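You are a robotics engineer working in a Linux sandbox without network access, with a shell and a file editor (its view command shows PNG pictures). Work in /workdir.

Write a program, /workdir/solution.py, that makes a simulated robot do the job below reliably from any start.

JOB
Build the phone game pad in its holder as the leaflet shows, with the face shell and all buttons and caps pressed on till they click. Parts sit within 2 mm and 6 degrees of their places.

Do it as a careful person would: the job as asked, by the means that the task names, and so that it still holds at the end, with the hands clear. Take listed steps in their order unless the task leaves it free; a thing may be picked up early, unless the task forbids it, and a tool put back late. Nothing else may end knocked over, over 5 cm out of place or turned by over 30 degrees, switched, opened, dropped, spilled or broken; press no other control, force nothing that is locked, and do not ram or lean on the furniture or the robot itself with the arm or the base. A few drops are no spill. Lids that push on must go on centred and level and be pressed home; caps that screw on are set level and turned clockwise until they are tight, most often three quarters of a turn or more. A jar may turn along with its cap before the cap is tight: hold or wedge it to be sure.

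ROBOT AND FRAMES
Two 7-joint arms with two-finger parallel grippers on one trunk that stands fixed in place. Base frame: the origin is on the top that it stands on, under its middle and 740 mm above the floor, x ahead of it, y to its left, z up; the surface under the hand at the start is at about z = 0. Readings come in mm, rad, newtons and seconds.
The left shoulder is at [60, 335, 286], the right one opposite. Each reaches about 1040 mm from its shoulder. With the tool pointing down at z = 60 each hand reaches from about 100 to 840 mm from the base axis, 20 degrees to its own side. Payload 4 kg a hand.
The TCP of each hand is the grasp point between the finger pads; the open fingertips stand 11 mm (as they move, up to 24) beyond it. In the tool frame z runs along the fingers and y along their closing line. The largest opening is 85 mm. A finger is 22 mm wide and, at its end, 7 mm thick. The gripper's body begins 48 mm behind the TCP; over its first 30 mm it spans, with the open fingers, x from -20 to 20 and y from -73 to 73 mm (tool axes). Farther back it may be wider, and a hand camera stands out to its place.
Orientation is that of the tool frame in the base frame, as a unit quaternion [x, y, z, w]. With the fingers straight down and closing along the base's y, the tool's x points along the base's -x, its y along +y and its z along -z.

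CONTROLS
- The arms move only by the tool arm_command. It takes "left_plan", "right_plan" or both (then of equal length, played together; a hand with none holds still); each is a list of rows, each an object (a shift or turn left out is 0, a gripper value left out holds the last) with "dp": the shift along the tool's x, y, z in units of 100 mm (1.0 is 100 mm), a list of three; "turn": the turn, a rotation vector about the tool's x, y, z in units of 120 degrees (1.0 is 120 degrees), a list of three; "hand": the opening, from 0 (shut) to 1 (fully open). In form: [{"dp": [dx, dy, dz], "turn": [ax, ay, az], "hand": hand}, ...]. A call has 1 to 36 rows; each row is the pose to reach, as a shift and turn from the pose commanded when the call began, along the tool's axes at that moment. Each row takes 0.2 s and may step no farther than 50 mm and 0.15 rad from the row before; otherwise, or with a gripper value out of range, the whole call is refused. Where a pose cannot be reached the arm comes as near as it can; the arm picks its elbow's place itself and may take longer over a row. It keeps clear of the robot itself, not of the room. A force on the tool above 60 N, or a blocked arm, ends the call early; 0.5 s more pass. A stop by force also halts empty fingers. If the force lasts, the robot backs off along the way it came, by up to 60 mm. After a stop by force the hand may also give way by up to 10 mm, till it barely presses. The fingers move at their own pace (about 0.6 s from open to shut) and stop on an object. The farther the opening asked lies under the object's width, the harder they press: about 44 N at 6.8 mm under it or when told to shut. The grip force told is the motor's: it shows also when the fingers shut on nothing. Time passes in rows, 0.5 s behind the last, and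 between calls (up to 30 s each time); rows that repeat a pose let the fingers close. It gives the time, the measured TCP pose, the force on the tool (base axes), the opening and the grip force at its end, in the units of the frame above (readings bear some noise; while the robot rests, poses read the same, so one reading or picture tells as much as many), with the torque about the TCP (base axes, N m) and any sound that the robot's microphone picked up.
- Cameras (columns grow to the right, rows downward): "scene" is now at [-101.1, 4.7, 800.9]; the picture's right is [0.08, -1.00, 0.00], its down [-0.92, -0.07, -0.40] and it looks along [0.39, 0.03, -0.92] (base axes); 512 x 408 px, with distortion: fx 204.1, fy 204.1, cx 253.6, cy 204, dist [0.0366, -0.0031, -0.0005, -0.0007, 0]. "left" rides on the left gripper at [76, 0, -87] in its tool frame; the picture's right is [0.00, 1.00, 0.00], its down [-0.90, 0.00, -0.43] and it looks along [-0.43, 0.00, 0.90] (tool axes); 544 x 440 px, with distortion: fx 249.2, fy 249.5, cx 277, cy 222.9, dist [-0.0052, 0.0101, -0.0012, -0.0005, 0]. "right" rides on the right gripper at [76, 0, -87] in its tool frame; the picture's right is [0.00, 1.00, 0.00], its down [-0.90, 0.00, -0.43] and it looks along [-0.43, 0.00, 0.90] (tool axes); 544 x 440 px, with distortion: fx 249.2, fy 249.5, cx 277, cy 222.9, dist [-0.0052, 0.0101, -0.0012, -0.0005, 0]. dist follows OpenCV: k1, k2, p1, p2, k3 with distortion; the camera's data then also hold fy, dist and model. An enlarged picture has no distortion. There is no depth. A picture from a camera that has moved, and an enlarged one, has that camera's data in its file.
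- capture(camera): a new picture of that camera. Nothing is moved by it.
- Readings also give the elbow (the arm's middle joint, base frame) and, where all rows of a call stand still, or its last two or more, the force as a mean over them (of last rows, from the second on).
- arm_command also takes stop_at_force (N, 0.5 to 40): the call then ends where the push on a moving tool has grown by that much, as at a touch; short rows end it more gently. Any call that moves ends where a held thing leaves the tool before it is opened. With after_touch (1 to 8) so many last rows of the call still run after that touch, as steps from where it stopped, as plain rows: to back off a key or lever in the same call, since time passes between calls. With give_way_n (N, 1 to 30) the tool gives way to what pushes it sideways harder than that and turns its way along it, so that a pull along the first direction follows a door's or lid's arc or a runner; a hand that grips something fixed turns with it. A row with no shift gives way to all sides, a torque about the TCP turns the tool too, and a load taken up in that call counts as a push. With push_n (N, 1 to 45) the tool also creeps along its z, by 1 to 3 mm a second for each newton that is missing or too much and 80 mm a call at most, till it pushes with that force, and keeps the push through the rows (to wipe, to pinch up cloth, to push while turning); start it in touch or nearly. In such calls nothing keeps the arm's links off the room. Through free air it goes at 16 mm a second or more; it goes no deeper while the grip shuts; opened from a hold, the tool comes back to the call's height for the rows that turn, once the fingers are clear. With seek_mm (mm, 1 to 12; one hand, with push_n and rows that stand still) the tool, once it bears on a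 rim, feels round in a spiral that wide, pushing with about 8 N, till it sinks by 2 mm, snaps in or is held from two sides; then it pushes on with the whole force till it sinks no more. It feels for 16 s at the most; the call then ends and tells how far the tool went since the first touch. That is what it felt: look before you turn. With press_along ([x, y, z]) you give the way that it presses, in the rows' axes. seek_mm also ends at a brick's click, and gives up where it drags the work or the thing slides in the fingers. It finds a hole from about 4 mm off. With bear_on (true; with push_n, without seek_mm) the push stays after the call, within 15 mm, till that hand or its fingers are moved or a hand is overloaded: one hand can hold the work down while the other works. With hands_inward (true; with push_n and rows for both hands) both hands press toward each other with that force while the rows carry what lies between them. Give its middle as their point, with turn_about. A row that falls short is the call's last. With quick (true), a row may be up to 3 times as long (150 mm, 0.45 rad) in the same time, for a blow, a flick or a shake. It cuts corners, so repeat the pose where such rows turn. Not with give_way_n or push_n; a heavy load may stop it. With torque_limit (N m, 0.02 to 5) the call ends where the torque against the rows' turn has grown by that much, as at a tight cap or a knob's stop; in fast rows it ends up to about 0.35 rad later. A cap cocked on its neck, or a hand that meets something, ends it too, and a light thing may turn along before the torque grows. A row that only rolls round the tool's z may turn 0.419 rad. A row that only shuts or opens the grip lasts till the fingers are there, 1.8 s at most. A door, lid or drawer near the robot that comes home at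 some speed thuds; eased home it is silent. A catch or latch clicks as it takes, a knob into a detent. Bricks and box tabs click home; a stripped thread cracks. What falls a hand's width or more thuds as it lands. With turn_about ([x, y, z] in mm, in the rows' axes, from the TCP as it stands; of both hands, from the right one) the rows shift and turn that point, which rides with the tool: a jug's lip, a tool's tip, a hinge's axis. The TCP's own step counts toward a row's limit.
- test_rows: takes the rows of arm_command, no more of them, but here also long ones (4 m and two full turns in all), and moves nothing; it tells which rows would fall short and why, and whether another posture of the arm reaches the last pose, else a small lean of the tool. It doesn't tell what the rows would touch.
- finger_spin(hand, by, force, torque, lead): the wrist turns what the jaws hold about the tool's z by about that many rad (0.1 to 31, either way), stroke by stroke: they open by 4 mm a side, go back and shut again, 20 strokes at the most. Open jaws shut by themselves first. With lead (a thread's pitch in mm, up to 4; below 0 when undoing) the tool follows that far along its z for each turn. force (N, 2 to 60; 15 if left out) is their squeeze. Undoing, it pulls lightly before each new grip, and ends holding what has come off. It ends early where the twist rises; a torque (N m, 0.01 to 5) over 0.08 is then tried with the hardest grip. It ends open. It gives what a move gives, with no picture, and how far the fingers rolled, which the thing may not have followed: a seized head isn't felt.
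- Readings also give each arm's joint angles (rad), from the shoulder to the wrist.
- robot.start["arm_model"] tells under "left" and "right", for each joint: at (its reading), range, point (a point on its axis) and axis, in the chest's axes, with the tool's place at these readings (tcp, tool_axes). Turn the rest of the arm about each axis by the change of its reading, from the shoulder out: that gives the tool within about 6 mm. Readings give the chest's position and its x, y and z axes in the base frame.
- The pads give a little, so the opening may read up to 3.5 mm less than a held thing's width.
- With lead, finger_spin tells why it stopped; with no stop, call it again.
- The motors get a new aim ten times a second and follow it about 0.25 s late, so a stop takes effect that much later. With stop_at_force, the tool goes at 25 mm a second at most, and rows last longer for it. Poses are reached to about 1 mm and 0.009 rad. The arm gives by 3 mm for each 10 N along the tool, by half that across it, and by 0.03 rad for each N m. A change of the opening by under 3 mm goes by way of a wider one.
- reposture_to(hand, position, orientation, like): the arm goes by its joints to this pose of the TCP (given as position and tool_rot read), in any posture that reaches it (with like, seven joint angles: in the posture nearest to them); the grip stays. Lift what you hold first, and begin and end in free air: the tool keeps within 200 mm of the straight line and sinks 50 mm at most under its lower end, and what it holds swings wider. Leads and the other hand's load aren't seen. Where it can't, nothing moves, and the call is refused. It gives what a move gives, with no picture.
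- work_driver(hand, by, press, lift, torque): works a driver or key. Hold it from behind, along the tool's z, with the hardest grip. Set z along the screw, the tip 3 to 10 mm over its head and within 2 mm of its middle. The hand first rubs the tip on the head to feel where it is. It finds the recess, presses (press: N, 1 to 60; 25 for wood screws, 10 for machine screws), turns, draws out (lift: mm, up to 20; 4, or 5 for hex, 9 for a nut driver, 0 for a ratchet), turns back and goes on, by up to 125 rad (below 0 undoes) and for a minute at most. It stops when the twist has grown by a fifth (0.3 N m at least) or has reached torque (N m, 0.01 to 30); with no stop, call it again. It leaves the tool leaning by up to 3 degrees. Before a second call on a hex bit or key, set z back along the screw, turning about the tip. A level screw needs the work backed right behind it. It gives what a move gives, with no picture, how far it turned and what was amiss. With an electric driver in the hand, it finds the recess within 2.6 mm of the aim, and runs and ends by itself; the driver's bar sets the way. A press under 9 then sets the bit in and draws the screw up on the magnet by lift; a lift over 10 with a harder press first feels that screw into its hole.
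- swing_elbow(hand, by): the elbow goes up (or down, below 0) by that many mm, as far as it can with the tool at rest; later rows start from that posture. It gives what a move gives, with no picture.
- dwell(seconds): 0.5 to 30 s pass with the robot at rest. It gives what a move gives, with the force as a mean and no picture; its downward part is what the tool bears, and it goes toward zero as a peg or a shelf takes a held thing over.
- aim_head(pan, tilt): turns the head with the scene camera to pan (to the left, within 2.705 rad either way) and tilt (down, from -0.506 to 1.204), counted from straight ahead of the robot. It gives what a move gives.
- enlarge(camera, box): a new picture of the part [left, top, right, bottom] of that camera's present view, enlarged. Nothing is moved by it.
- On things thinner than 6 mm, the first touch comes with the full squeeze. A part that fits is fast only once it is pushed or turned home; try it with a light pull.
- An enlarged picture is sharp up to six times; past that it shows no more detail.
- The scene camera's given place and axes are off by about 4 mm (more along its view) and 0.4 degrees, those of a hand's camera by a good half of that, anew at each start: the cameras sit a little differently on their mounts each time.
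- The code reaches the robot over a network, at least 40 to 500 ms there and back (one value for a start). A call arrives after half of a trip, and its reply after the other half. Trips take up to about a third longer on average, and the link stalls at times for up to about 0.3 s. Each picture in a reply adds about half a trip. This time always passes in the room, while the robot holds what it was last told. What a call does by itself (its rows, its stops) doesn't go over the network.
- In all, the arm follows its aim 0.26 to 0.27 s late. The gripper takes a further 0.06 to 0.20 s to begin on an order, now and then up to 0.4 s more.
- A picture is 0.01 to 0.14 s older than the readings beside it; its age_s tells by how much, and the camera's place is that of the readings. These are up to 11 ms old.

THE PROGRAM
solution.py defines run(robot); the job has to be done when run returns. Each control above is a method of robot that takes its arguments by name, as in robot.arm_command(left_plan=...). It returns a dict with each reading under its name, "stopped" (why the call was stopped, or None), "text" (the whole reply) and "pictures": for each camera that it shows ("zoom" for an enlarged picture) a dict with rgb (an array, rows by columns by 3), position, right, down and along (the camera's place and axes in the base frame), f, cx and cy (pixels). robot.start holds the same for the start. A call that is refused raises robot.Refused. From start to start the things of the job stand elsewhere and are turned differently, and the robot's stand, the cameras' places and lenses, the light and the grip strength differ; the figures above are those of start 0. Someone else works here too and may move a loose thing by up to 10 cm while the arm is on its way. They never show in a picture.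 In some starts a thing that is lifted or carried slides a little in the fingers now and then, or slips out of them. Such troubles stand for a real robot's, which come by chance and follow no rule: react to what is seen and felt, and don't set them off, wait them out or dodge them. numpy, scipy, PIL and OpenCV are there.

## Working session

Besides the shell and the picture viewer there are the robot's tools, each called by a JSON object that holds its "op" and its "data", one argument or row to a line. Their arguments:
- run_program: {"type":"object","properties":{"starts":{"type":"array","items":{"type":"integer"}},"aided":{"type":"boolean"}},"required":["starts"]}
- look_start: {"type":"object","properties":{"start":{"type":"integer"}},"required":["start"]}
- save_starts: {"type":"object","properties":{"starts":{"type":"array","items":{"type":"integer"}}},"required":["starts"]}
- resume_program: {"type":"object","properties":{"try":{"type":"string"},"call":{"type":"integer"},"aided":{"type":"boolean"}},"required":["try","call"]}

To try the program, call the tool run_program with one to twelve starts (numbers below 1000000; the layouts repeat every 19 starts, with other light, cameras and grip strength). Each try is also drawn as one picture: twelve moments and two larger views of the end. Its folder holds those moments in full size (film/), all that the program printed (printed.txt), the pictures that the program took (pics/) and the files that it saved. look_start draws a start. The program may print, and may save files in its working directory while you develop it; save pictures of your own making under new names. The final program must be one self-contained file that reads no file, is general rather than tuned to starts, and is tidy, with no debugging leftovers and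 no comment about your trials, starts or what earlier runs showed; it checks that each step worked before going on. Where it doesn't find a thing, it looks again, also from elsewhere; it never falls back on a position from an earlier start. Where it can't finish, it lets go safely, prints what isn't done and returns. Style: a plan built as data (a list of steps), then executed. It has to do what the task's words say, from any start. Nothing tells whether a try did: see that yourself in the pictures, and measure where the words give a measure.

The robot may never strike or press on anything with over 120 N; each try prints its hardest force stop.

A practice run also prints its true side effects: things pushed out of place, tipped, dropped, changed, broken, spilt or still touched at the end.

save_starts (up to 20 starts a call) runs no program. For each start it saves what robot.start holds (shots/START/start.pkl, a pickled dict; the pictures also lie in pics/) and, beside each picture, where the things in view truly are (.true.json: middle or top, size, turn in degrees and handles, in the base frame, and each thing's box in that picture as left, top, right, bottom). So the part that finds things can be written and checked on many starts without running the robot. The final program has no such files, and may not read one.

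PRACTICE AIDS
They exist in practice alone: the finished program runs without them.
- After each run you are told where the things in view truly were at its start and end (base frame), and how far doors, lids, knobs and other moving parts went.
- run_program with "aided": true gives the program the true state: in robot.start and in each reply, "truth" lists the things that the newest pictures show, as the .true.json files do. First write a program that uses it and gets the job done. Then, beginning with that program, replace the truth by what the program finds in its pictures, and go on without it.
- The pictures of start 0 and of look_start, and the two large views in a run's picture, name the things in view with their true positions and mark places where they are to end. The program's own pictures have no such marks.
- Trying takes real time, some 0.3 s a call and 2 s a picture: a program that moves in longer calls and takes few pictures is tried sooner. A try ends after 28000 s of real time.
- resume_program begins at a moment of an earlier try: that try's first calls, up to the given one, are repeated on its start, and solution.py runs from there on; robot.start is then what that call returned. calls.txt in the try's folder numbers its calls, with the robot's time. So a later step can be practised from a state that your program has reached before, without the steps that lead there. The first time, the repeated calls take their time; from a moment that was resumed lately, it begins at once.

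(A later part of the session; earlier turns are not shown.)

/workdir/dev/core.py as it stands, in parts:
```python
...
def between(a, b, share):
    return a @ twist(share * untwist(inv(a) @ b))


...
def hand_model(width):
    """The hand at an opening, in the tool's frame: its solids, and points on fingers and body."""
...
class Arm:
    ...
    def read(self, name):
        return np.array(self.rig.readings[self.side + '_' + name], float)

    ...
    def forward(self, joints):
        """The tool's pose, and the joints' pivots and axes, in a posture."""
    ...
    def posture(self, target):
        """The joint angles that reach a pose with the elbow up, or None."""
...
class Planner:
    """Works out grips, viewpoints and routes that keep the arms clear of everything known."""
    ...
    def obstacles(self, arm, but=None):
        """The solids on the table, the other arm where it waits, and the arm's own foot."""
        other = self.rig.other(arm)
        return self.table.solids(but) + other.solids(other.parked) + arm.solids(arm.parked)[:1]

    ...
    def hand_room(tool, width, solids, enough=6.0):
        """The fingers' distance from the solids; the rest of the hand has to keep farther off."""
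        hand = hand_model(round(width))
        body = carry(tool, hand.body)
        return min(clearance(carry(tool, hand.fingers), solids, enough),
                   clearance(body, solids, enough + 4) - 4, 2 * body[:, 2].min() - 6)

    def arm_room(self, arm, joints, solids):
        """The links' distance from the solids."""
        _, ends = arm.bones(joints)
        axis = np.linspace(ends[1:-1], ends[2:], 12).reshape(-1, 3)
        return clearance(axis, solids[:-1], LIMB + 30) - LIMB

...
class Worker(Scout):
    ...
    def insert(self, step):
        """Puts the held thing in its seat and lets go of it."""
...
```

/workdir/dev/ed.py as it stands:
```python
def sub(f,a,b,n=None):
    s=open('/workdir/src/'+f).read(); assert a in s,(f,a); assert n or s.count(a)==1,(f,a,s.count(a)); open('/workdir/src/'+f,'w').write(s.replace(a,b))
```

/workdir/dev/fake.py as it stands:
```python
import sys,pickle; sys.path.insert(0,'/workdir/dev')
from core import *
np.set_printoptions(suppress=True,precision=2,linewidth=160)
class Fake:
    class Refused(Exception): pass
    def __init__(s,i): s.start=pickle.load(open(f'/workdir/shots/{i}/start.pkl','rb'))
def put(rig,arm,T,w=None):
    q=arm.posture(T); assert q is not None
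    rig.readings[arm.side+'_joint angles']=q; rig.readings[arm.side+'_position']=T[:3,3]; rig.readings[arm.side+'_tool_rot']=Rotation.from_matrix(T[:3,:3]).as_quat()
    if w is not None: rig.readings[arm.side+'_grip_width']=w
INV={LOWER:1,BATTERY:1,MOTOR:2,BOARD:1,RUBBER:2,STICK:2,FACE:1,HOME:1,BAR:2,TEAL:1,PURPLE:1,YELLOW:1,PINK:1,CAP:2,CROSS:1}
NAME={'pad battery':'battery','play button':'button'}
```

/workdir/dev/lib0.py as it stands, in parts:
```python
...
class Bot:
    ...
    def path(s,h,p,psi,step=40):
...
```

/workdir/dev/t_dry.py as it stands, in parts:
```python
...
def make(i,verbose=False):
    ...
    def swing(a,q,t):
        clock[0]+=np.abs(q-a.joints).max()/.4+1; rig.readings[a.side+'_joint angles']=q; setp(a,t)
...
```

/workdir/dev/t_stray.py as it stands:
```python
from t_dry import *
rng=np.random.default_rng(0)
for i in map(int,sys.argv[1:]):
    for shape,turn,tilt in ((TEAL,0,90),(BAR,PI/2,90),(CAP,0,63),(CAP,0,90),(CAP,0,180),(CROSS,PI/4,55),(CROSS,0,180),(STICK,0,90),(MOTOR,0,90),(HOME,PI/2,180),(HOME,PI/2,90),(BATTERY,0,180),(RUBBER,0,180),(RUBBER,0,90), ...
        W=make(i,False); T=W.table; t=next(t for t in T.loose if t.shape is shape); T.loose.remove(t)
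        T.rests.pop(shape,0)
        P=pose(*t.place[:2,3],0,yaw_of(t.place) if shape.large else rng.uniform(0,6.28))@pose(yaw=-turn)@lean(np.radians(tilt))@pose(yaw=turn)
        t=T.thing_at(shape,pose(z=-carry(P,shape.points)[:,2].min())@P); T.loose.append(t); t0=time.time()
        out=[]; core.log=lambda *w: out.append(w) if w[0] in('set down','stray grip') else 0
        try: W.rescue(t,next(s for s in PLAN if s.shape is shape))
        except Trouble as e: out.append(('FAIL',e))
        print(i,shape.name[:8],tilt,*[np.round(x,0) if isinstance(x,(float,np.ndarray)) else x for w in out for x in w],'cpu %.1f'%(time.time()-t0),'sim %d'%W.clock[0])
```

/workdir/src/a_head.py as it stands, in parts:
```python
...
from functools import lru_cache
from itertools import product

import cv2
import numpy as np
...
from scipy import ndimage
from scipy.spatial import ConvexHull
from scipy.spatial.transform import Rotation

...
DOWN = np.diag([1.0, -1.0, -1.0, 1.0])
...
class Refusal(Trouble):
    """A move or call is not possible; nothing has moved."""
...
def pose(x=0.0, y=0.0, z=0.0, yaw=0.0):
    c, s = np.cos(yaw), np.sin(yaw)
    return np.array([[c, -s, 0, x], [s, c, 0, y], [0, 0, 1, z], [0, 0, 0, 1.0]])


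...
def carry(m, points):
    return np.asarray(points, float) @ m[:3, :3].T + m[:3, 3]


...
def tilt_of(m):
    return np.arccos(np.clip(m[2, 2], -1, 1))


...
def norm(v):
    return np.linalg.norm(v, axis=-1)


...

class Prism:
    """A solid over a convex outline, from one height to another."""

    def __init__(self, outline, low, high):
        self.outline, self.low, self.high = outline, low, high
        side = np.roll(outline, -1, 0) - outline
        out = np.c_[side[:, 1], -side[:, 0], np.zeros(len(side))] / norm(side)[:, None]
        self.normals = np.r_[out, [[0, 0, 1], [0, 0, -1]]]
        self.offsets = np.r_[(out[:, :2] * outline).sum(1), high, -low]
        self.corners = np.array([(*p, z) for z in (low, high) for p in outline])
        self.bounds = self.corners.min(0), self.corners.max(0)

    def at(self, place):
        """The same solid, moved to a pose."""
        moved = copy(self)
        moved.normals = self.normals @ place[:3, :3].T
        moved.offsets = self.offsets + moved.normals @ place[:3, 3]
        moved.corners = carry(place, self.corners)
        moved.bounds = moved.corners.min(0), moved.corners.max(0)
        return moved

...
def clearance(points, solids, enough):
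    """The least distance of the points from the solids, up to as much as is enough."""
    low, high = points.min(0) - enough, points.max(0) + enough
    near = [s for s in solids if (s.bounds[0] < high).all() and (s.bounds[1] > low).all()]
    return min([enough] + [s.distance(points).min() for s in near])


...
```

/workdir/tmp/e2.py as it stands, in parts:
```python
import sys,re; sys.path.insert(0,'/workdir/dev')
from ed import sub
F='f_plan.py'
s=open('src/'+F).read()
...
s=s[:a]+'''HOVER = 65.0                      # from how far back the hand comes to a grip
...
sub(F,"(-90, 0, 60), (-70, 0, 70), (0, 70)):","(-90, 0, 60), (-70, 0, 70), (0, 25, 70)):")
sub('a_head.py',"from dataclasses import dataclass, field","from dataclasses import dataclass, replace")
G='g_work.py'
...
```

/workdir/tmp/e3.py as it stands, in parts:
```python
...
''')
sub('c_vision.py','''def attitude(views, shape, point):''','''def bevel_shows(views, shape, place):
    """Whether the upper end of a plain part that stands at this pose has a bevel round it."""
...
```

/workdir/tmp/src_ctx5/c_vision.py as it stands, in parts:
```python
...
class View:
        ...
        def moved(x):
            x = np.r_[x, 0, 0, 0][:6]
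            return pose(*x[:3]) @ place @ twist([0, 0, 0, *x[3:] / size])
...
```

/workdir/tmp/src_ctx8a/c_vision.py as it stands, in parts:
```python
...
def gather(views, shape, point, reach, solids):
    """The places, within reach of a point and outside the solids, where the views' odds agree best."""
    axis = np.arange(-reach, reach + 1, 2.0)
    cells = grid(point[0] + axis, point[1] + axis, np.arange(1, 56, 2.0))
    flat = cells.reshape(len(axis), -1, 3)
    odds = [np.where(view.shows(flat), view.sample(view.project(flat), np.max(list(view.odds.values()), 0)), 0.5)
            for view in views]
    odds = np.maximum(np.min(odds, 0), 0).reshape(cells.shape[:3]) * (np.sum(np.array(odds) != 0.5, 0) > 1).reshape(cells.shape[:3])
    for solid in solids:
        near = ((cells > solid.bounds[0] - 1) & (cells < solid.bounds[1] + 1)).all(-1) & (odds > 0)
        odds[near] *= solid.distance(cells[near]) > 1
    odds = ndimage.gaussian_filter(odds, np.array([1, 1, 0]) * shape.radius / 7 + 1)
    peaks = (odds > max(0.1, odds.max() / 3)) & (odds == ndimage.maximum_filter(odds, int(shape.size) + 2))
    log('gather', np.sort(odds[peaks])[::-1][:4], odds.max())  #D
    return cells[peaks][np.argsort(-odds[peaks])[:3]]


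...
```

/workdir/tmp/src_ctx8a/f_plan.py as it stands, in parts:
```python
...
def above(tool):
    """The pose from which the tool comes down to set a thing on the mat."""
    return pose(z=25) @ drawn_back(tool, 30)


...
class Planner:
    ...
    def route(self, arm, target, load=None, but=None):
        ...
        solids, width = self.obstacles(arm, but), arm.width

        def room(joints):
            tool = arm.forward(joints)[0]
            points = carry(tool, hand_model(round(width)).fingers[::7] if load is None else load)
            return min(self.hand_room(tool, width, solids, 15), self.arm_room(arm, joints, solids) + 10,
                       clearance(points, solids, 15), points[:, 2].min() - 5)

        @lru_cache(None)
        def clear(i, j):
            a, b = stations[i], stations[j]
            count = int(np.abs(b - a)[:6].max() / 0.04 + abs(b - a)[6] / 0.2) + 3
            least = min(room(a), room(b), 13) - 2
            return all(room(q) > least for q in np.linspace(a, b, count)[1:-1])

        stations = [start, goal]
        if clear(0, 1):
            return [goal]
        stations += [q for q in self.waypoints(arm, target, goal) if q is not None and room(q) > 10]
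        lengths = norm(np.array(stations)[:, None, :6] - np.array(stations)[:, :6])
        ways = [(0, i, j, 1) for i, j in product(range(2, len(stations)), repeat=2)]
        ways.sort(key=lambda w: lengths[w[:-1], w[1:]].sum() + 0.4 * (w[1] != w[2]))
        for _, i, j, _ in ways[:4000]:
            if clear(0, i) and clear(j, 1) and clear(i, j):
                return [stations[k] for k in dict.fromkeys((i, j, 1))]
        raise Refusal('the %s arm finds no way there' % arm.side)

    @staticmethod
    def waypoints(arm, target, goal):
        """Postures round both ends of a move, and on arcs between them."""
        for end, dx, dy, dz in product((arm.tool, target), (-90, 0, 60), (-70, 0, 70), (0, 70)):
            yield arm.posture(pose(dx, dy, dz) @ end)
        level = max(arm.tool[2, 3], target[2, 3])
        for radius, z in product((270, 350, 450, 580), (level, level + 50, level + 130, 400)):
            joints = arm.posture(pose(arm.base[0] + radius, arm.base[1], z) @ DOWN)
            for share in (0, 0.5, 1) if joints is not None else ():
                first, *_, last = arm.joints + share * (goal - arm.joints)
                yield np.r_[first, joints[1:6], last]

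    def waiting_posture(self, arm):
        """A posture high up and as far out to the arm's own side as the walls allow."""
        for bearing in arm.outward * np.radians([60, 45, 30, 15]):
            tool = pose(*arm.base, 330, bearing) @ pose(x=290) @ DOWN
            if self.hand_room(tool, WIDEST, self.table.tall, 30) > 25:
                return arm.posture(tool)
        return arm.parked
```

```bash
cd /workdir; python3 -m cProfile -s tottime dev/t_stray.py 1 | sed -n '17,45p' | cut -c1-150
```

```text
         125638482 function calls (125622244 primitive calls) in 102.157 seconds

   Ordered by: internal time

   ncalls  tottime  percall  cumtime  percall filename:lineno(function)
 32986521   36.157    0.000   36.157    0.000 {method 'reduce' of 'numpy.ufunc' objects}
   276106   18.950    0.000   71.563    0.000 core.py:172(clearance)
 31266563    8.734    0.000   39.776    0.000 {method 'all' of 'numpy.ndarray' objects}
  2319039    5.682    0.000    6.039    0.000 core.py:79(carry)
   138491    5.430    0.000   18.512    0.000 core.py:958(forward)
 31291257    5.312    0.000   31.073    0.000 _methods.py:66(_all)
   990361    4.653    0.000    4.653    0.000 {Rodrigues}
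   173714    2.503    0.000    6.758    0.000 core.py:141(distance)
   990361    1.699    0.000    8.305    0.000 core.py:54(twist)
  1176316    1.383    0.000    1.916    0.000 _twodim_base_impl.py:176(eye)
  1888923    0.985    0.000    0.985    0.000 {built-in method numpy.array}
    89763    0.743    0.000    1.047    0.000 _index_tricks_impl.py:344(__getitem__)
    70897    0.592    0.000    1.018    0.000 function_base.py:26(linspace)
  2615530    0.391    0.000    0.391    0.000 {built-in method numpy.asarray}
   150508    0.376    0.000    0.631    0.000 _linalg.py:2623(norm)
       36    0.362    0.010   10.773    0.299 core.py:1537(free_places)
  1177525    0.333    0.000    0.333    0.000 {built-in method numpy.zeros}
    79356    0.315    0.000    0.705    0.000 _linalg.py:557(inv)
  2398224    0.307    0.000    0.307    0.000 {method 'append' of 'list' objects}
    12078    0.278    0.000    1.161    0.000 core.py:67(untwist)
   114902    0.273    0.000    0.420    0.000 core.py:1603(<lambda>)
   671755    0.230    0.000    3.544    0.000 {method 'min' of 'numpy.ndarray' objects}
     2173    0.229    0.000    3.969    0.002 core.py:977(posture)
  2492614    0.216    0.000    0.216    0.000 {built-in method _operator.index}
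```

```bash
cd /workdir; python3 - <<'E'
import sys; sys.path.insert(0,'/workdir/dev')
from ed import sub
A='a_head.py'
sub(A,"self.bounds = self.corners.min(0), self.corners.max(0)","self.bounds = bounds_of(self.corners)")
sub(A,"moved.bounds = moved.corners.min(0), moved.corners.max(0)","moved.bounds = bounds_of(moved.corners)")
sub(A,'''class Prism:
''','''def bounds_of(points, margin=0.0):
    """The lowest and the highest corner of the box round the points."""
    return (points.min(0) - margin).tolist(), (points.max(0) + margin).tolist()


class Prism:
''')
sub(A,'''    low, high = points.min(0) - enough, points.max(0) + enough
    near = [s for s in solids if (s.bounds[0] < high).all() and (s.bounds[1] > low).all()]
''','''    low, high = bounds_of(points, enough)
    near = [s for s in solids if all(map(lt, s.bounds[0], high)) and all(map(lt, low, s.bounds[1]))]
''')
sub(A,"from itertools import product\n","from itertools import product\nfrom operator import lt\n")
sub('c_vision.py',"        near = ((cells > solid.bounds[0] - 1) & (cells < solid.bounds[1] + 1)).all(-1) & (odds > 0)\n","        low, high = bounds_of(solid.corners, 1)\n        near = ((cells > low) & (cells < high)).all(-1) & (odds > 0)\n")
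E
./build.sh; cat > tmp/t_route.py <<'E'
import sys; sys.path.insert(0,'/workdir/dev')
from t_dry import *
orig=Planner.route
def route(self,arm,target,load=None,but=None):
    t0=time.time()
    try:
        r=orig(self,arm,target,load,but); 
        if time.time()-t0>1.5: print('   slow route',len(r),'%.1f'%(time.time()-t0))
        return r
    except Refusal as e:
        a,b=arm.joints,arm.posture(target); print('   NO ROUTE',arm.side,'%.1f'%(time.time()-t0),arm.tool[:3,3].round(),target[:3,3].round(),a,b)
        solids=self.obstacles(arm,but)
        for q in np.linspace(a,b,9):
            tool=arm.forward(q)[0]; pts=carry(tool,load if load is not None else hand_model(round(arm.width)).fingers)
            print('      ',tool[:3,3].round(),'lean %d'%(180-np.degrees(tilt_of(tool))),'hand %.0f arm %.0f load %.0f floor %.0f'%(self.hand_room(tool,arm.width,solids,15),self.arm_room(arm,q,solids)+10,clearance(pts,solids,15),pts[:,2].min()-11))
        raise
Planner.route=route
exec(open('dev/t_stray.py').read().replace('from t_dry import *',''))
E
python3 tmp/t_route.py 1 | cut -c1-170 | grep -v 'stray grip' | head -60
```

```text
   NO ROUTE right 4.4 [ 319. -326.   53.] [423. -65.  45.] [0.04 0.59 0.   2.14 0.04 0.73 0.05] [-0.02  1.24  0.    2.39  1.1  -1.44  0.45]
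       [ 319. -326.   53.] lean 18 hand 15 arm 40 load 15 floor 17
       [ 364. -342.    9.] lean 10 hand -8 arm 40 load 9 floor -29
       [ 405. -338.  -26.] lean 3 hand -41 arm 40 load 15 floor -65
       [ 439. -312.  -51.] lean 8 hand -96 arm 40 load 15 floor -91
       [ 459. -268.  -65.] lean 18 hand -130 arm 36 load 15 floor -104
       [ 465. -212.  -65.] lean 29 hand -135 arm 26 load 15 floor -102
       [ 457. -153.  -46.] lean 42 hand -106 arm 35 load 15 floor -81
       [ 441. -101.   -9.] lean 56 hand -38 arm 40 load 15 floor -39
       [423. -64.  45.] lean 71 hand 15 arm 40 load 15 floor 22
   slow route 3 1.7
   NO ROUTE right 5.1 [ 335. -166.   56.] [362. -47.  45.] [ 0.43  0.65  0.    1.96 -0.14  0.85 -0.22] [ 0.    1.29  0.    2.46  1.16 -1.45  0.59]
       [ 335. -166.   56.] lean 18 hand 15 arm 40 load 15 floor 17
       [ 382. -205.    3.] lean 9 hand 7 arm 40 load 15 floor -39
       [ 418. -225.  -39.] lean 3 hand -67 arm 40 load 15 floor -81
       [ 439. -222.  -70.] lean 6 hand -131 arm 40 load 15 floor -113
       [ 442. -198.  -89.] lean 15 hand -174 arm 40 load 15 floor -133
       [ 429. -159.  -91.] lean 26 hand -184 arm 34 load 15 floor -134
       [ 405. -113.  -71.] lean 39 hand -150 arm 18 load 15 floor -111
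       [379. -72. -24.] lean 54 hand -66 arm 22 load 15 floor -59
       [362. -47.  45.] lean 71 hand 15 arm 40 load 15 floor 18
   NO ROUTE right 4.2 [ 335. -166.   56.] [424. -62.  45.] [ 0.43  0.65  0.    1.96 -0.14  0.85 -0.22] [-0.01  1.24  0.    2.39  1.09 -1.44  0.45]
       [ 335. -166.   56.] lean 18 hand 15 arm 40 load 15 floor 17
       [ 389. -201.    6.] lean 9 hand 15 arm 40 load 15 floor -36
       [ 433. -220.  -32.] lean 2 hand -53 arm 40 load 15 floor -75
       [ 463. -218.  -59.] lean 9 hand -112 arm 40 load 15 floor -103
       [ 478. -198.  -75.] lean 18 hand -149 arm 40 load 15 floor -119
       [ 476. -163.  -76.] lean 28 hand -156 arm 37 load 15 floor -119
       [ 462. -122.  -58.] lean 41 hand -126 arm 40 load 15 floor -97
       [442. -84. -17.] lean 55 hand -52 arm 37 load 15 floor -51
       [424. -62.  45.] lean 71 hand 15 arm 40 load 15 floor 17
   NO ROUTE left 2.5 [426. 374.  52.] [388. 496.  55.] [0.15 0.77 0.   1.8  0.4  0.99 0.46] [ 0.5   1.47 -0.    2.47 -1.41 -1.48 -0.8 ]
       [426. 374.  52.] lean 28 hand 15 arm 40 load 15 floor 17
       [418. 292. -24.] lean 16 hand -43 arm 34 load 15 floor -64
       [417. 235. -80.] lean 8 hand -151 arm 29 load 15 floor -121
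       [ 422.  217. -122.] lean 1 hand -229 arm -11 load 15 floor -164
       [ 427.  243. -149.] lean 8 hand -289 arm -41 load 15 floor -193
       [ 424.  304. -153.] lean 22 hand -308 arm -46 load 15 floor -196
       [ 412.  384. -122.] lean 39 hand -257 arm -46 load 15 floor -163
       [397. 457. -50.] lean 58 hand -122 arm -6 load 15 floor -84
       [388. 496.  55.] lean 79 hand 15 arm 37 load 15 floor 29
```

```bash
cd /workdir; python3 - <<'E'
import sys; sys.path.insert(0,'/workdir/dev')
from ed import sub
F='f_plan.py'
s=open('src/'+F).read()
a=s.index("        @lru_cache(None)\n        def clear(i, j):"); b=s.index('    def waiting_posture(')
s=s[:a]+'''        @lru_cache(None)
        def clear(i, j):
            a, b = stations[i], stations[j]
            count = int(np.abs(b - a)[:6].max() / 0.04 + abs(b - a)[6] / 0.2) + 3
            least = min(room(a), room(b), 13) - 2
            return all(room(q) > least for q in np.roll(np.linspace(a, b, count)[1:-1], count // 2, 0))

        stations = [start, goal]
        if clear(0, 1):
            return [goal]
        stations += [q for q in self.waypoints(arm, target, goal) if q is not None and room(q) > 10]
        lengths = norm(np.array(stations)[:, None, :6] - np.array(stations)[:, :6]) + 0.2
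        for _ in range(2500):
            toward, way = dijkstra(lengths, indices=1, return_predecessors=True)[1], [0]
            if toward[0] < 0:
                break
            while way[-1] != 1:
                way.append(toward[way[-1]])
            blocked = next((leg for leg in zip(way, way[1:]) if not clear(*leg)), None)
            if blocked is None:
                return [stations[k] for k in way[1:]]
            lengths[blocked] = lengths[blocked[::-1]] = np.inf
        raise Refusal('the %s arm finds no way there' % arm.side)

    @staticmethod
    def waypoints(arm, target, goal):
        """Postures round both ends of a move, over the straight way and on arcs between them."""
        for end, dx, dy, dz in product((arm.tool, target), (-90, 0, 60), (-70, 0, 70), (0, 70)):
            yield arm.posture(pose(dx, dy, dz) @ end)
        level = max(arm.tool[2, 3], target[2, 3])
        for share, lift in product((0.08, 0.3, 0.5, 0.7, 0.92), (0, 20, 60, 150)):
            joints = arm.joints + share * (goal - arm.joints)
            for _ in range(3):
                tool = arm.forward(joints)[0]
                joints[1] -= (level + lift - tool[2, 3]) / max(norm(tool[:2, 3] - arm.base), 200)
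            yield joints if abs(joints[1]) < 2 else None
        for radius, z in product((270, 350, 450, 580), (level, level + 50, level + 130, 400)):
            joints = arm.posture(pose(arm.base[0] + radius, arm.base[1], z) @ DOWN)
            for share in (0, 0.5, 1) if joints is not None else ():
                first, *_, last = arm.joints + share * (goal - arm.joints)
                yield np.r_[first, joints[1:6], last]

'''+s[b:]
open('src/'+F,'w').write(s)
sub('a_head.py',"from scipy.spatial import ConvexHull\n","from scipy.sparse.csgraph import dijkstra\nfrom scipy.spatial import ConvexHull\n")
E
./build.sh; (python3 tmp/t_route.py 1 2 3 > tmp/s0.txt & python3 tmp/t_route.py 16 17 15 > tmp/s1.txt; wait); cat tmp/s0.txt tmp/s1.txt | grep -E 'NO ROUTE|slow|FAIL' | cut -c1-170 | head -30;  cat tmp/s0.txt tmp/s1.txt | grep -o 'cpu [0-9.]*' | sort -k2 -n | tail -5 | tr '\n' ' '; cat tmp/s0.txt tmp/s1.txt | grep -o 'sim [0-9.]*' | sort -k2 -n | tail -5 | tr '\n' ' '
```

```text
   NO ROUTE right 2.0 [ 319. -326.   53.] [423. -65.  45.] [0.04 0.59 0.   2.14 0.04 0.73 0.05] [-0.02  1.24  0.    2.39  1.1  -1.44  0.45]
   NO ROUTE right 2.2 [ 335. -166.   56.] [362. -47.  45.] [ 0.43  0.65  0.    1.96 -0.14  0.85 -0.22] [ 0.    1.29  0.    2.46  1.16 -1.45  0.59]
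   NO ROUTE right 1.6 [ 335. -166.   56.] [424. -62.  45.] [ 0.43  0.65  0.    1.96 -0.14  0.85 -0.22] [-0.01  1.24  0.    2.39  1.09 -1.44  0.45]
   NO ROUTE left 2.3 [426. 374.  52.] [388. 496.  55.] [0.15 0.77 0.   1.8  0.4  0.99 0.46] [ 0.5   1.47 -0.    2.47 -1.41 -1.48 -0.8 ]
   slow route 3 1.6
   NO ROUTE left 1.9 [347. 662.  51.] [425. -49.  58.] [-0.61  1.03  0.    1.29  0.37  1.44  0.42] [ 0.26  1.26  0.    2.17  1.06 -1.53  0.26]
   slow route 4 1.7
   NO ROUTE left 2.3 [406. 552.  52.] [427. -55.  55.] [-0.24  0.75 -0.    1.84  0.61  0.87  0.67] [ 0.28  1.27  0.    2.16  1.05 -1.53  0.25]
   slow route 4 2.0
   slow route 3 1.9
   slow route 3 1.7
cpu 3.7 cpu 4.4 cpu 4.6 cpu 4.6 cpu 4.8 sim 48 sim 48 sim 48 sim 50 sim 50 
```

```bash
cd /workdir; cat > tmp/t_route2.py <<'E'
import sys; sys.path.insert(0,'/workdir/dev')
from t_dry import *
W=make(1); arm=W.rig.arms[1]; P=W.planner
a=np.array([0.04,0.59,0.,2.14,0.04,0.73,0.05]); b=np.array([-0.02,1.24,0.,2.39,1.1,-1.44,0.45])
arm.swing(a,arm.forward(a)[0]); W.rig.readings['right_grip_width']=22
solids=P.obstacles(arm); target=arm.forward(b)[0]
def show(q):
    tool=arm.forward(q)[0]; print(q,tool[:3,3].round(),'lean %d'%(180-np.degrees(tilt_of(tool))),'hand %.0f arm %.0f'%(P.hand_room(tool,22,solids,15),P.arm_room(arm,q,solids)+10))
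ws=list(P.waypoints(arm,target,b))
for q in ws[36:56]:
    if q is not None: show(q)
print(sum(q is not None for q in ws[18:36]),arm.limits.T)
for q in np.linspace(b,ws[36+19],5): show(q)
E
python3 tmp/t_route2.py | cut -c1-150
```

```text
[0.04 0.55 0.   2.16 0.12 0.56 0.08] [ 375. -338.   54.] lean 7 hand 12 arm 40
[0.04 0.48 0.   2.16 0.12 0.56 0.08] [ 389. -338.   74.] lean 4 hand 15 arm 40
[0.04 0.37 0.   2.16 0.12 0.56 0.08] [ 412. -337.  114.] lean 5 hand 15 arm 40
[0.04 0.12 0.   2.16 0.12 0.56 0.08] [ 443. -336.  204.] lean 17 hand 15 arm 40
[0.02 0.56 0.   2.22 0.36 0.08 0.17] [ 486. -328.   54.] lean 16 hand 10 arm 40
[0.02 0.51 0.   2.22 0.36 0.08 0.17] [ 496. -328.   74.] lean 19 hand 15 arm 40
[0.02 0.42 0.   2.22 0.36 0.08 0.17] [ 514. -327.  114.] lean 24 hand 15 arm 40
[0.02 0.23 0.   2.22 0.36 0.08 0.17] [ 538. -327.  204.] lean 35 hand 15 arm 40
[ 0.01  0.65  0.    2.27  0.57 -0.35  0.25] [ 539. -266.   54.] lean 32 hand 15 arm 40
[ 0.01  0.61  0.    2.27  0.57 -0.35  0.25] [ 548. -266.   74.] lean 34 hand 15 arm 40
[ 0.01  0.53  0.    2.27  0.57 -0.35  0.25] [ 563. -266.  114.] lean 38 hand 15 arm 40
[ 0.01  0.35  0.    2.27  0.57 -0.35  0.25] [ 586. -266.  204.] lean 48 hand 15 arm 40
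[-0.    0.79  0.    2.31  0.78 -0.79  0.33] [ 533. -175.   54.] lean 46 hand -25 arm 40
[-0.    0.75  0.    2.31  0.78 -0.79  0.33] [ 543. -175.   74.] lean 48 hand -25 arm 40
[-0.    0.67  0.    2.31  0.78 -0.79  0.33] [ 558. -175.  114.] lean 51 hand -25 arm 40
[-0.    0.49  0.    2.31  0.78 -0.79  0.33] [ 581. -175.  204.] lean 59 hand -16 arm 40
[-0.02  1.07  0.    2.37  1.02 -1.27  0.42] [462. -84.  53.] lean 64 hand 7 arm 40
[-0.02  1.02  0.    2.37  1.02 -1.27  0.42] [473. -84.  73.] lean 65 hand 7 arm 40
[-0.02  0.92  0.    2.37  1.02 -1.27  0.42] [491. -85. 113.] lean 68 hand 10 arm 40
[-0.02  0.72  0.    2.37  1.02 -1.27  0.42] [517. -85. 203.] lean 74 hand 15 arm 40
12 [[-3.05 -2.2  -3.05  0.03 -3.05 -2.04 -3.05]
 [ 3.05  2.2   3.05  2.53  3.05  2.04  3.05]]
[-0.02  1.24  0.    2.39  1.1  -1.44  0.45] [420. -63.  44.] lean 70 hand 15 arm 40
[-0.02  1.11  0.    2.39  1.08 -1.4   0.44] [449. -68.  78.] lean 71 hand 15 arm 40
[-0.02  0.98  0.    2.38  1.06 -1.35  0.43] [476. -73. 116.] lean 71 hand 15 arm 40
[-0.02  0.85  0.    2.38  1.04 -1.31  0.43] [499. -79. 158.] lean 72 hand 15 arm 40
[-0.02  0.72  0.    2.37  1.02 -1.27  0.42] [517. -85. 203.] lean 74 hand 15 arm 40
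```

```bash
cd /workdir; python3 - <<'E'
import sys; sys.path.insert(0,'/workdir/dev')
from ed import sub
sub('f_plan.py','''        level = max(arm.tool[2, 3], target[2, 3])
''','''        for share, lift in product((0.25, 0.5, 0.75), (40, 120)):
            yield arm.posture(above(between(arm.tool, target, share), lift))
        level = max(arm.tool[2, 3], target[2, 3])
''')
E
./build.sh; cat dev/t_case.py; echo; cat dev/mkcases.py; ls data/cases | sed 's/_.*//' | uniq -c; du -sh data/cases
```

```text
"""t_case.py RUNPREFIX [-w] [idx..] : offline examine of saved cases; sheet in tmp/rec.png"""
import os; os.environ['OMP_NUM_THREADS']=os.environ['OPENBLAS_NUM_THREADS']='1'
import sys,pickle,glob,time; sys.path.insert(0,'/workdir/dev')
from rec import *
import core
cv2.setNumThreads(1)
LOG=[]; core.log=lambda *w: LOG.append(w)
def unpack(ds):
    out=[]
    for d in ds:
        p=Prism.__new__(Prism); vars(p).update(d); out.append(p)
    return out
def cases(run):
    out=[]
    for f in sorted(glob.glob(f'/workdir/data/cases/{run}*.pkl')):
        for k,c in enumerate(pickle.load(open(f,'rb'))): c['id']=f.split('/')[-1][:-4]+':%d'%k; out.append(c)
    return out
def views_of(c,odds=True):
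    shape=SH[c['shape']]; vs=[]
    for d in c['views']:
        cam=d['camera']; v=View({'rgb':cv2.imdecode(d['rgb'],1),'right':cam[:3,0],'down':cam[:3,1],'along':cam[:3,2],'position':cam[:3,3],'f':d['f'],'cx':d['centre'][0],'cy':d['centre'][1]})
        v.blockers=unpack(d['blockers'])
        if odds:
            known=silhouette(v,v.blockers[:4]+unpack(c['dis']))
            v.odds={t:np.minimum(o,2-2*np.float32(known)) for t,o in odds_of(v,shape,c['mat'],np.array(c['point'],float)).items()}
        vs.append(v)
    return vs
N=170
def pic(v,shape,place,odds=False):
    im=(255*(v.rgb/255.)**0.75).astype(np.uint8)
    if odds: im=np.repeat(np.uint8((np.max(list(v.odds.values()),0)+2)*63)[...,None],3,2)
    if place is None: return cv2.resize(im,(N,N),interpolation=cv2.INTER_AREA)
    c=v.project(carry(place,shape.middle)); r=int(v.scale(place[:3,3])*(shape.size*1.1+2))
    im=cv2.resize(cv2.getRectSubPix(im,(2*r,2*r),tuple(map(float,c))),(N,N),interpolation=cv2.INTER_AREA)
    f=lambda p:np.int32(((v.project(carry(place,p))-c+r)*N/2/r-0.5)*16)
    if not odds:
        for u in f(visible_edges(v,shape.tumbled,place)[0]): cv2.circle(im,tuple(u),6,(255,255,255),-1,cv2.LINE_AA,4)
        a,b=f([[0,0,shape.height],[0,0,shape.height+4]]); cv2.line(im,tuple(a),tuple(b),(0,255,255),1,cv2.LINE_AA,4)
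    return im
def work(c):
    shape=SH[c['shape']]; t=time.time(); vs=views_of(c); LOG.clear()
    ps=gather(vs,shape,c['point'],c['reach'],unpack(c['fixed'])); t1=time.time()
    place,m=max((attitude(vs,shape,p) for p in ps),key=lambda f:f[1],default=(None,0))
    tr=c['truth'][0][1:] if c['truth'] else None
    out=[c['id'],shape.name[:8],len(vs),'R%d'%c['reach'],LOG[0][1]]
    if place is not None:
        mid=carry(place,shape.middle); tilt=np.degrees(tilt_of(place))
        out+=['m %.2f'%m,'tilt %.0f'%tilt,'low %.1f'%carry(place,shape.points)[:,2].min(),*[np.round(l[1],2) for l in LOG[1:]]]
        if tr: out+=['| err %.1f'%norm(mid-tr[0]),'true',tr[2],'BAD' if norm(mid-tr[0])>3 or abs(tilt-tr[2])>15 else '']
    else: out+=['NONE',tr]
    print(*out,'t %.0f+%.0f'%(t1-t,time.time()-t1),flush=True)
    if not vs: return [np.zeros((N,N,3),np.uint8)]*4
    return [pic(v,shape,place) for v in (vs*3)[:3]]+[pic(vs[0],shape,place,True)]
def show(ims):
    ims=ims[:72]; ims+=[ims[0]*0]*(-len(ims)%8)
    cv2.imwrite('/workdir/tmp/rec.png',np.vstack([np.hstack(ims[i:i+8]) for i in range(0,len(ims),8)])[...,::-1])
if __name__=='__main__':
    C=cases(sys.argv[1]); ids=[a for a in sys.argv[2:] if a[0]!='-']
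    C=[c for c in C if (any(c['id'].endswith(i) for i in ids) if ids else (c['reach']>100)==('-w' in sys.argv))]
    from multiprocessing import Pool
    show(sum(Pool(2).map(work,C,1),[]))

"""mkcases.py RUN: recorded multi-view looks -> data/cases/RUN_start.pkl (table state from the step's state pickle)"""
import sys,pickle,glob,re; sys.path.insert(0,'/workdir/dev')
from rec import *
import core,state
core.log=lambda *w:None
def pack(ss): return [dict(normals=s.normals,offsets=s.offsets,corners=s.corners,bounds=s.bounds) for s in ss]
num=lambda s:np.array(s.replace(',',' ').split(),float)
for d in sorted(glob.glob(f'/workdir/runs/{sys.argv[1]}_start*')):
    R=pickle.load(open(d+'/record.pkl','rb')); L=open(d+'/printed.txt').read().split('\n'); out=[]; seen=set(); T=None; recent=[]
    for i,l in enumerate(L):
        if l.startswith('---'): W=state.load(vars(core),None,d+'/state%s.pkl'%l.split()[1])[0]; T=W.table; step=int(l.split()[1])
        if 'SLIP at' in l:
            slip=num(re.findall(r'\[(.*?)\]',l)[0])
        m=re.match(r'  candidate (\d+) (\d+) ([a-z ]+) ([\d.]+) \[(.*?)\] tilt ([\d.]+) rating ([-\d.]+)',l)
        if m: k,n,name,reach,mid=int(m[1]),int(m[2]),m[3],float(m[4]),num(m[5])
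        elif d.endswith('019_start43') and 'SLIP at [317.7' in l: k,n,name,reach,mid=84,3,'shoulder bar',125,None
        else: continue
        if k in seen: continue
        seen.add(k); tr=next((x for x in L[i:i+4] if 'truth [' in x),None)
        truth=[(name,num(re.findall(r'\[(.*?)\]',tr)[0]),float(tr.split()[-1]))] if tr and m else []
        key=(name,reach>100,tuple(truth[0][1]) if truth else k)
        if recent.count(key)>=2: continue
        recent.append(key)
        vs=[view_of(r) for r in R[k:k+n]]; shape=SH[name]
        if reach==125: point=slip*[1,1,0]+[0,0,10]
        elif reach==110: point=T.holder[:3,3]+[0,0,25]
        else:
            A=sum(np.eye(3)-np.outer(r,r) for r in [v.camera[:3,:3]@np.r_[(v.size/2-v.centre)/v.f,1] for v in vs] for r in [r/norm(r)])
            b=sum((np.eye(3)-np.outer(r,r))@v.eye for v in vs for r in [v.camera[:3,:3]@np.r_[(v.size/2-v.centre)/v.f,1]] for r in [r/norm(r)])
            point=np.linalg.solve(A,b)
        loose=list(T.loose); own=[t for t in loose if t.shape is shape]
        arm=next(a for a in W.rig.arms if a.side==R[k][0])
        out.append(dict(shape=name,point=point,reach=reach,truth=truth,mat=arm.mat,holder=T.holder,step=step,old=(mid,float(m[6]),float(m[7])) if m else None,
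            built=[(PLAN.index(s),p) for s,p in T.built.items()],loose=[(t.shape.name,t.place) for t in loose if t.shape is not shape],stands=pack(T.stands),
            views=[dict(rgb=r[3],camera=r[5],f=r[6],centre=r[7],tool=r[1],width=r[2]) for r in R[k:k+n]]))
    pickle.dump(out,open('/workdir/data/cases/%s_%s.pkl'%(sys.argv[1],d.split('start')[-1]),'wb')); print(d[-12:],len(out))
      6 016
      4 017
     12 019
37M	data/cases
```

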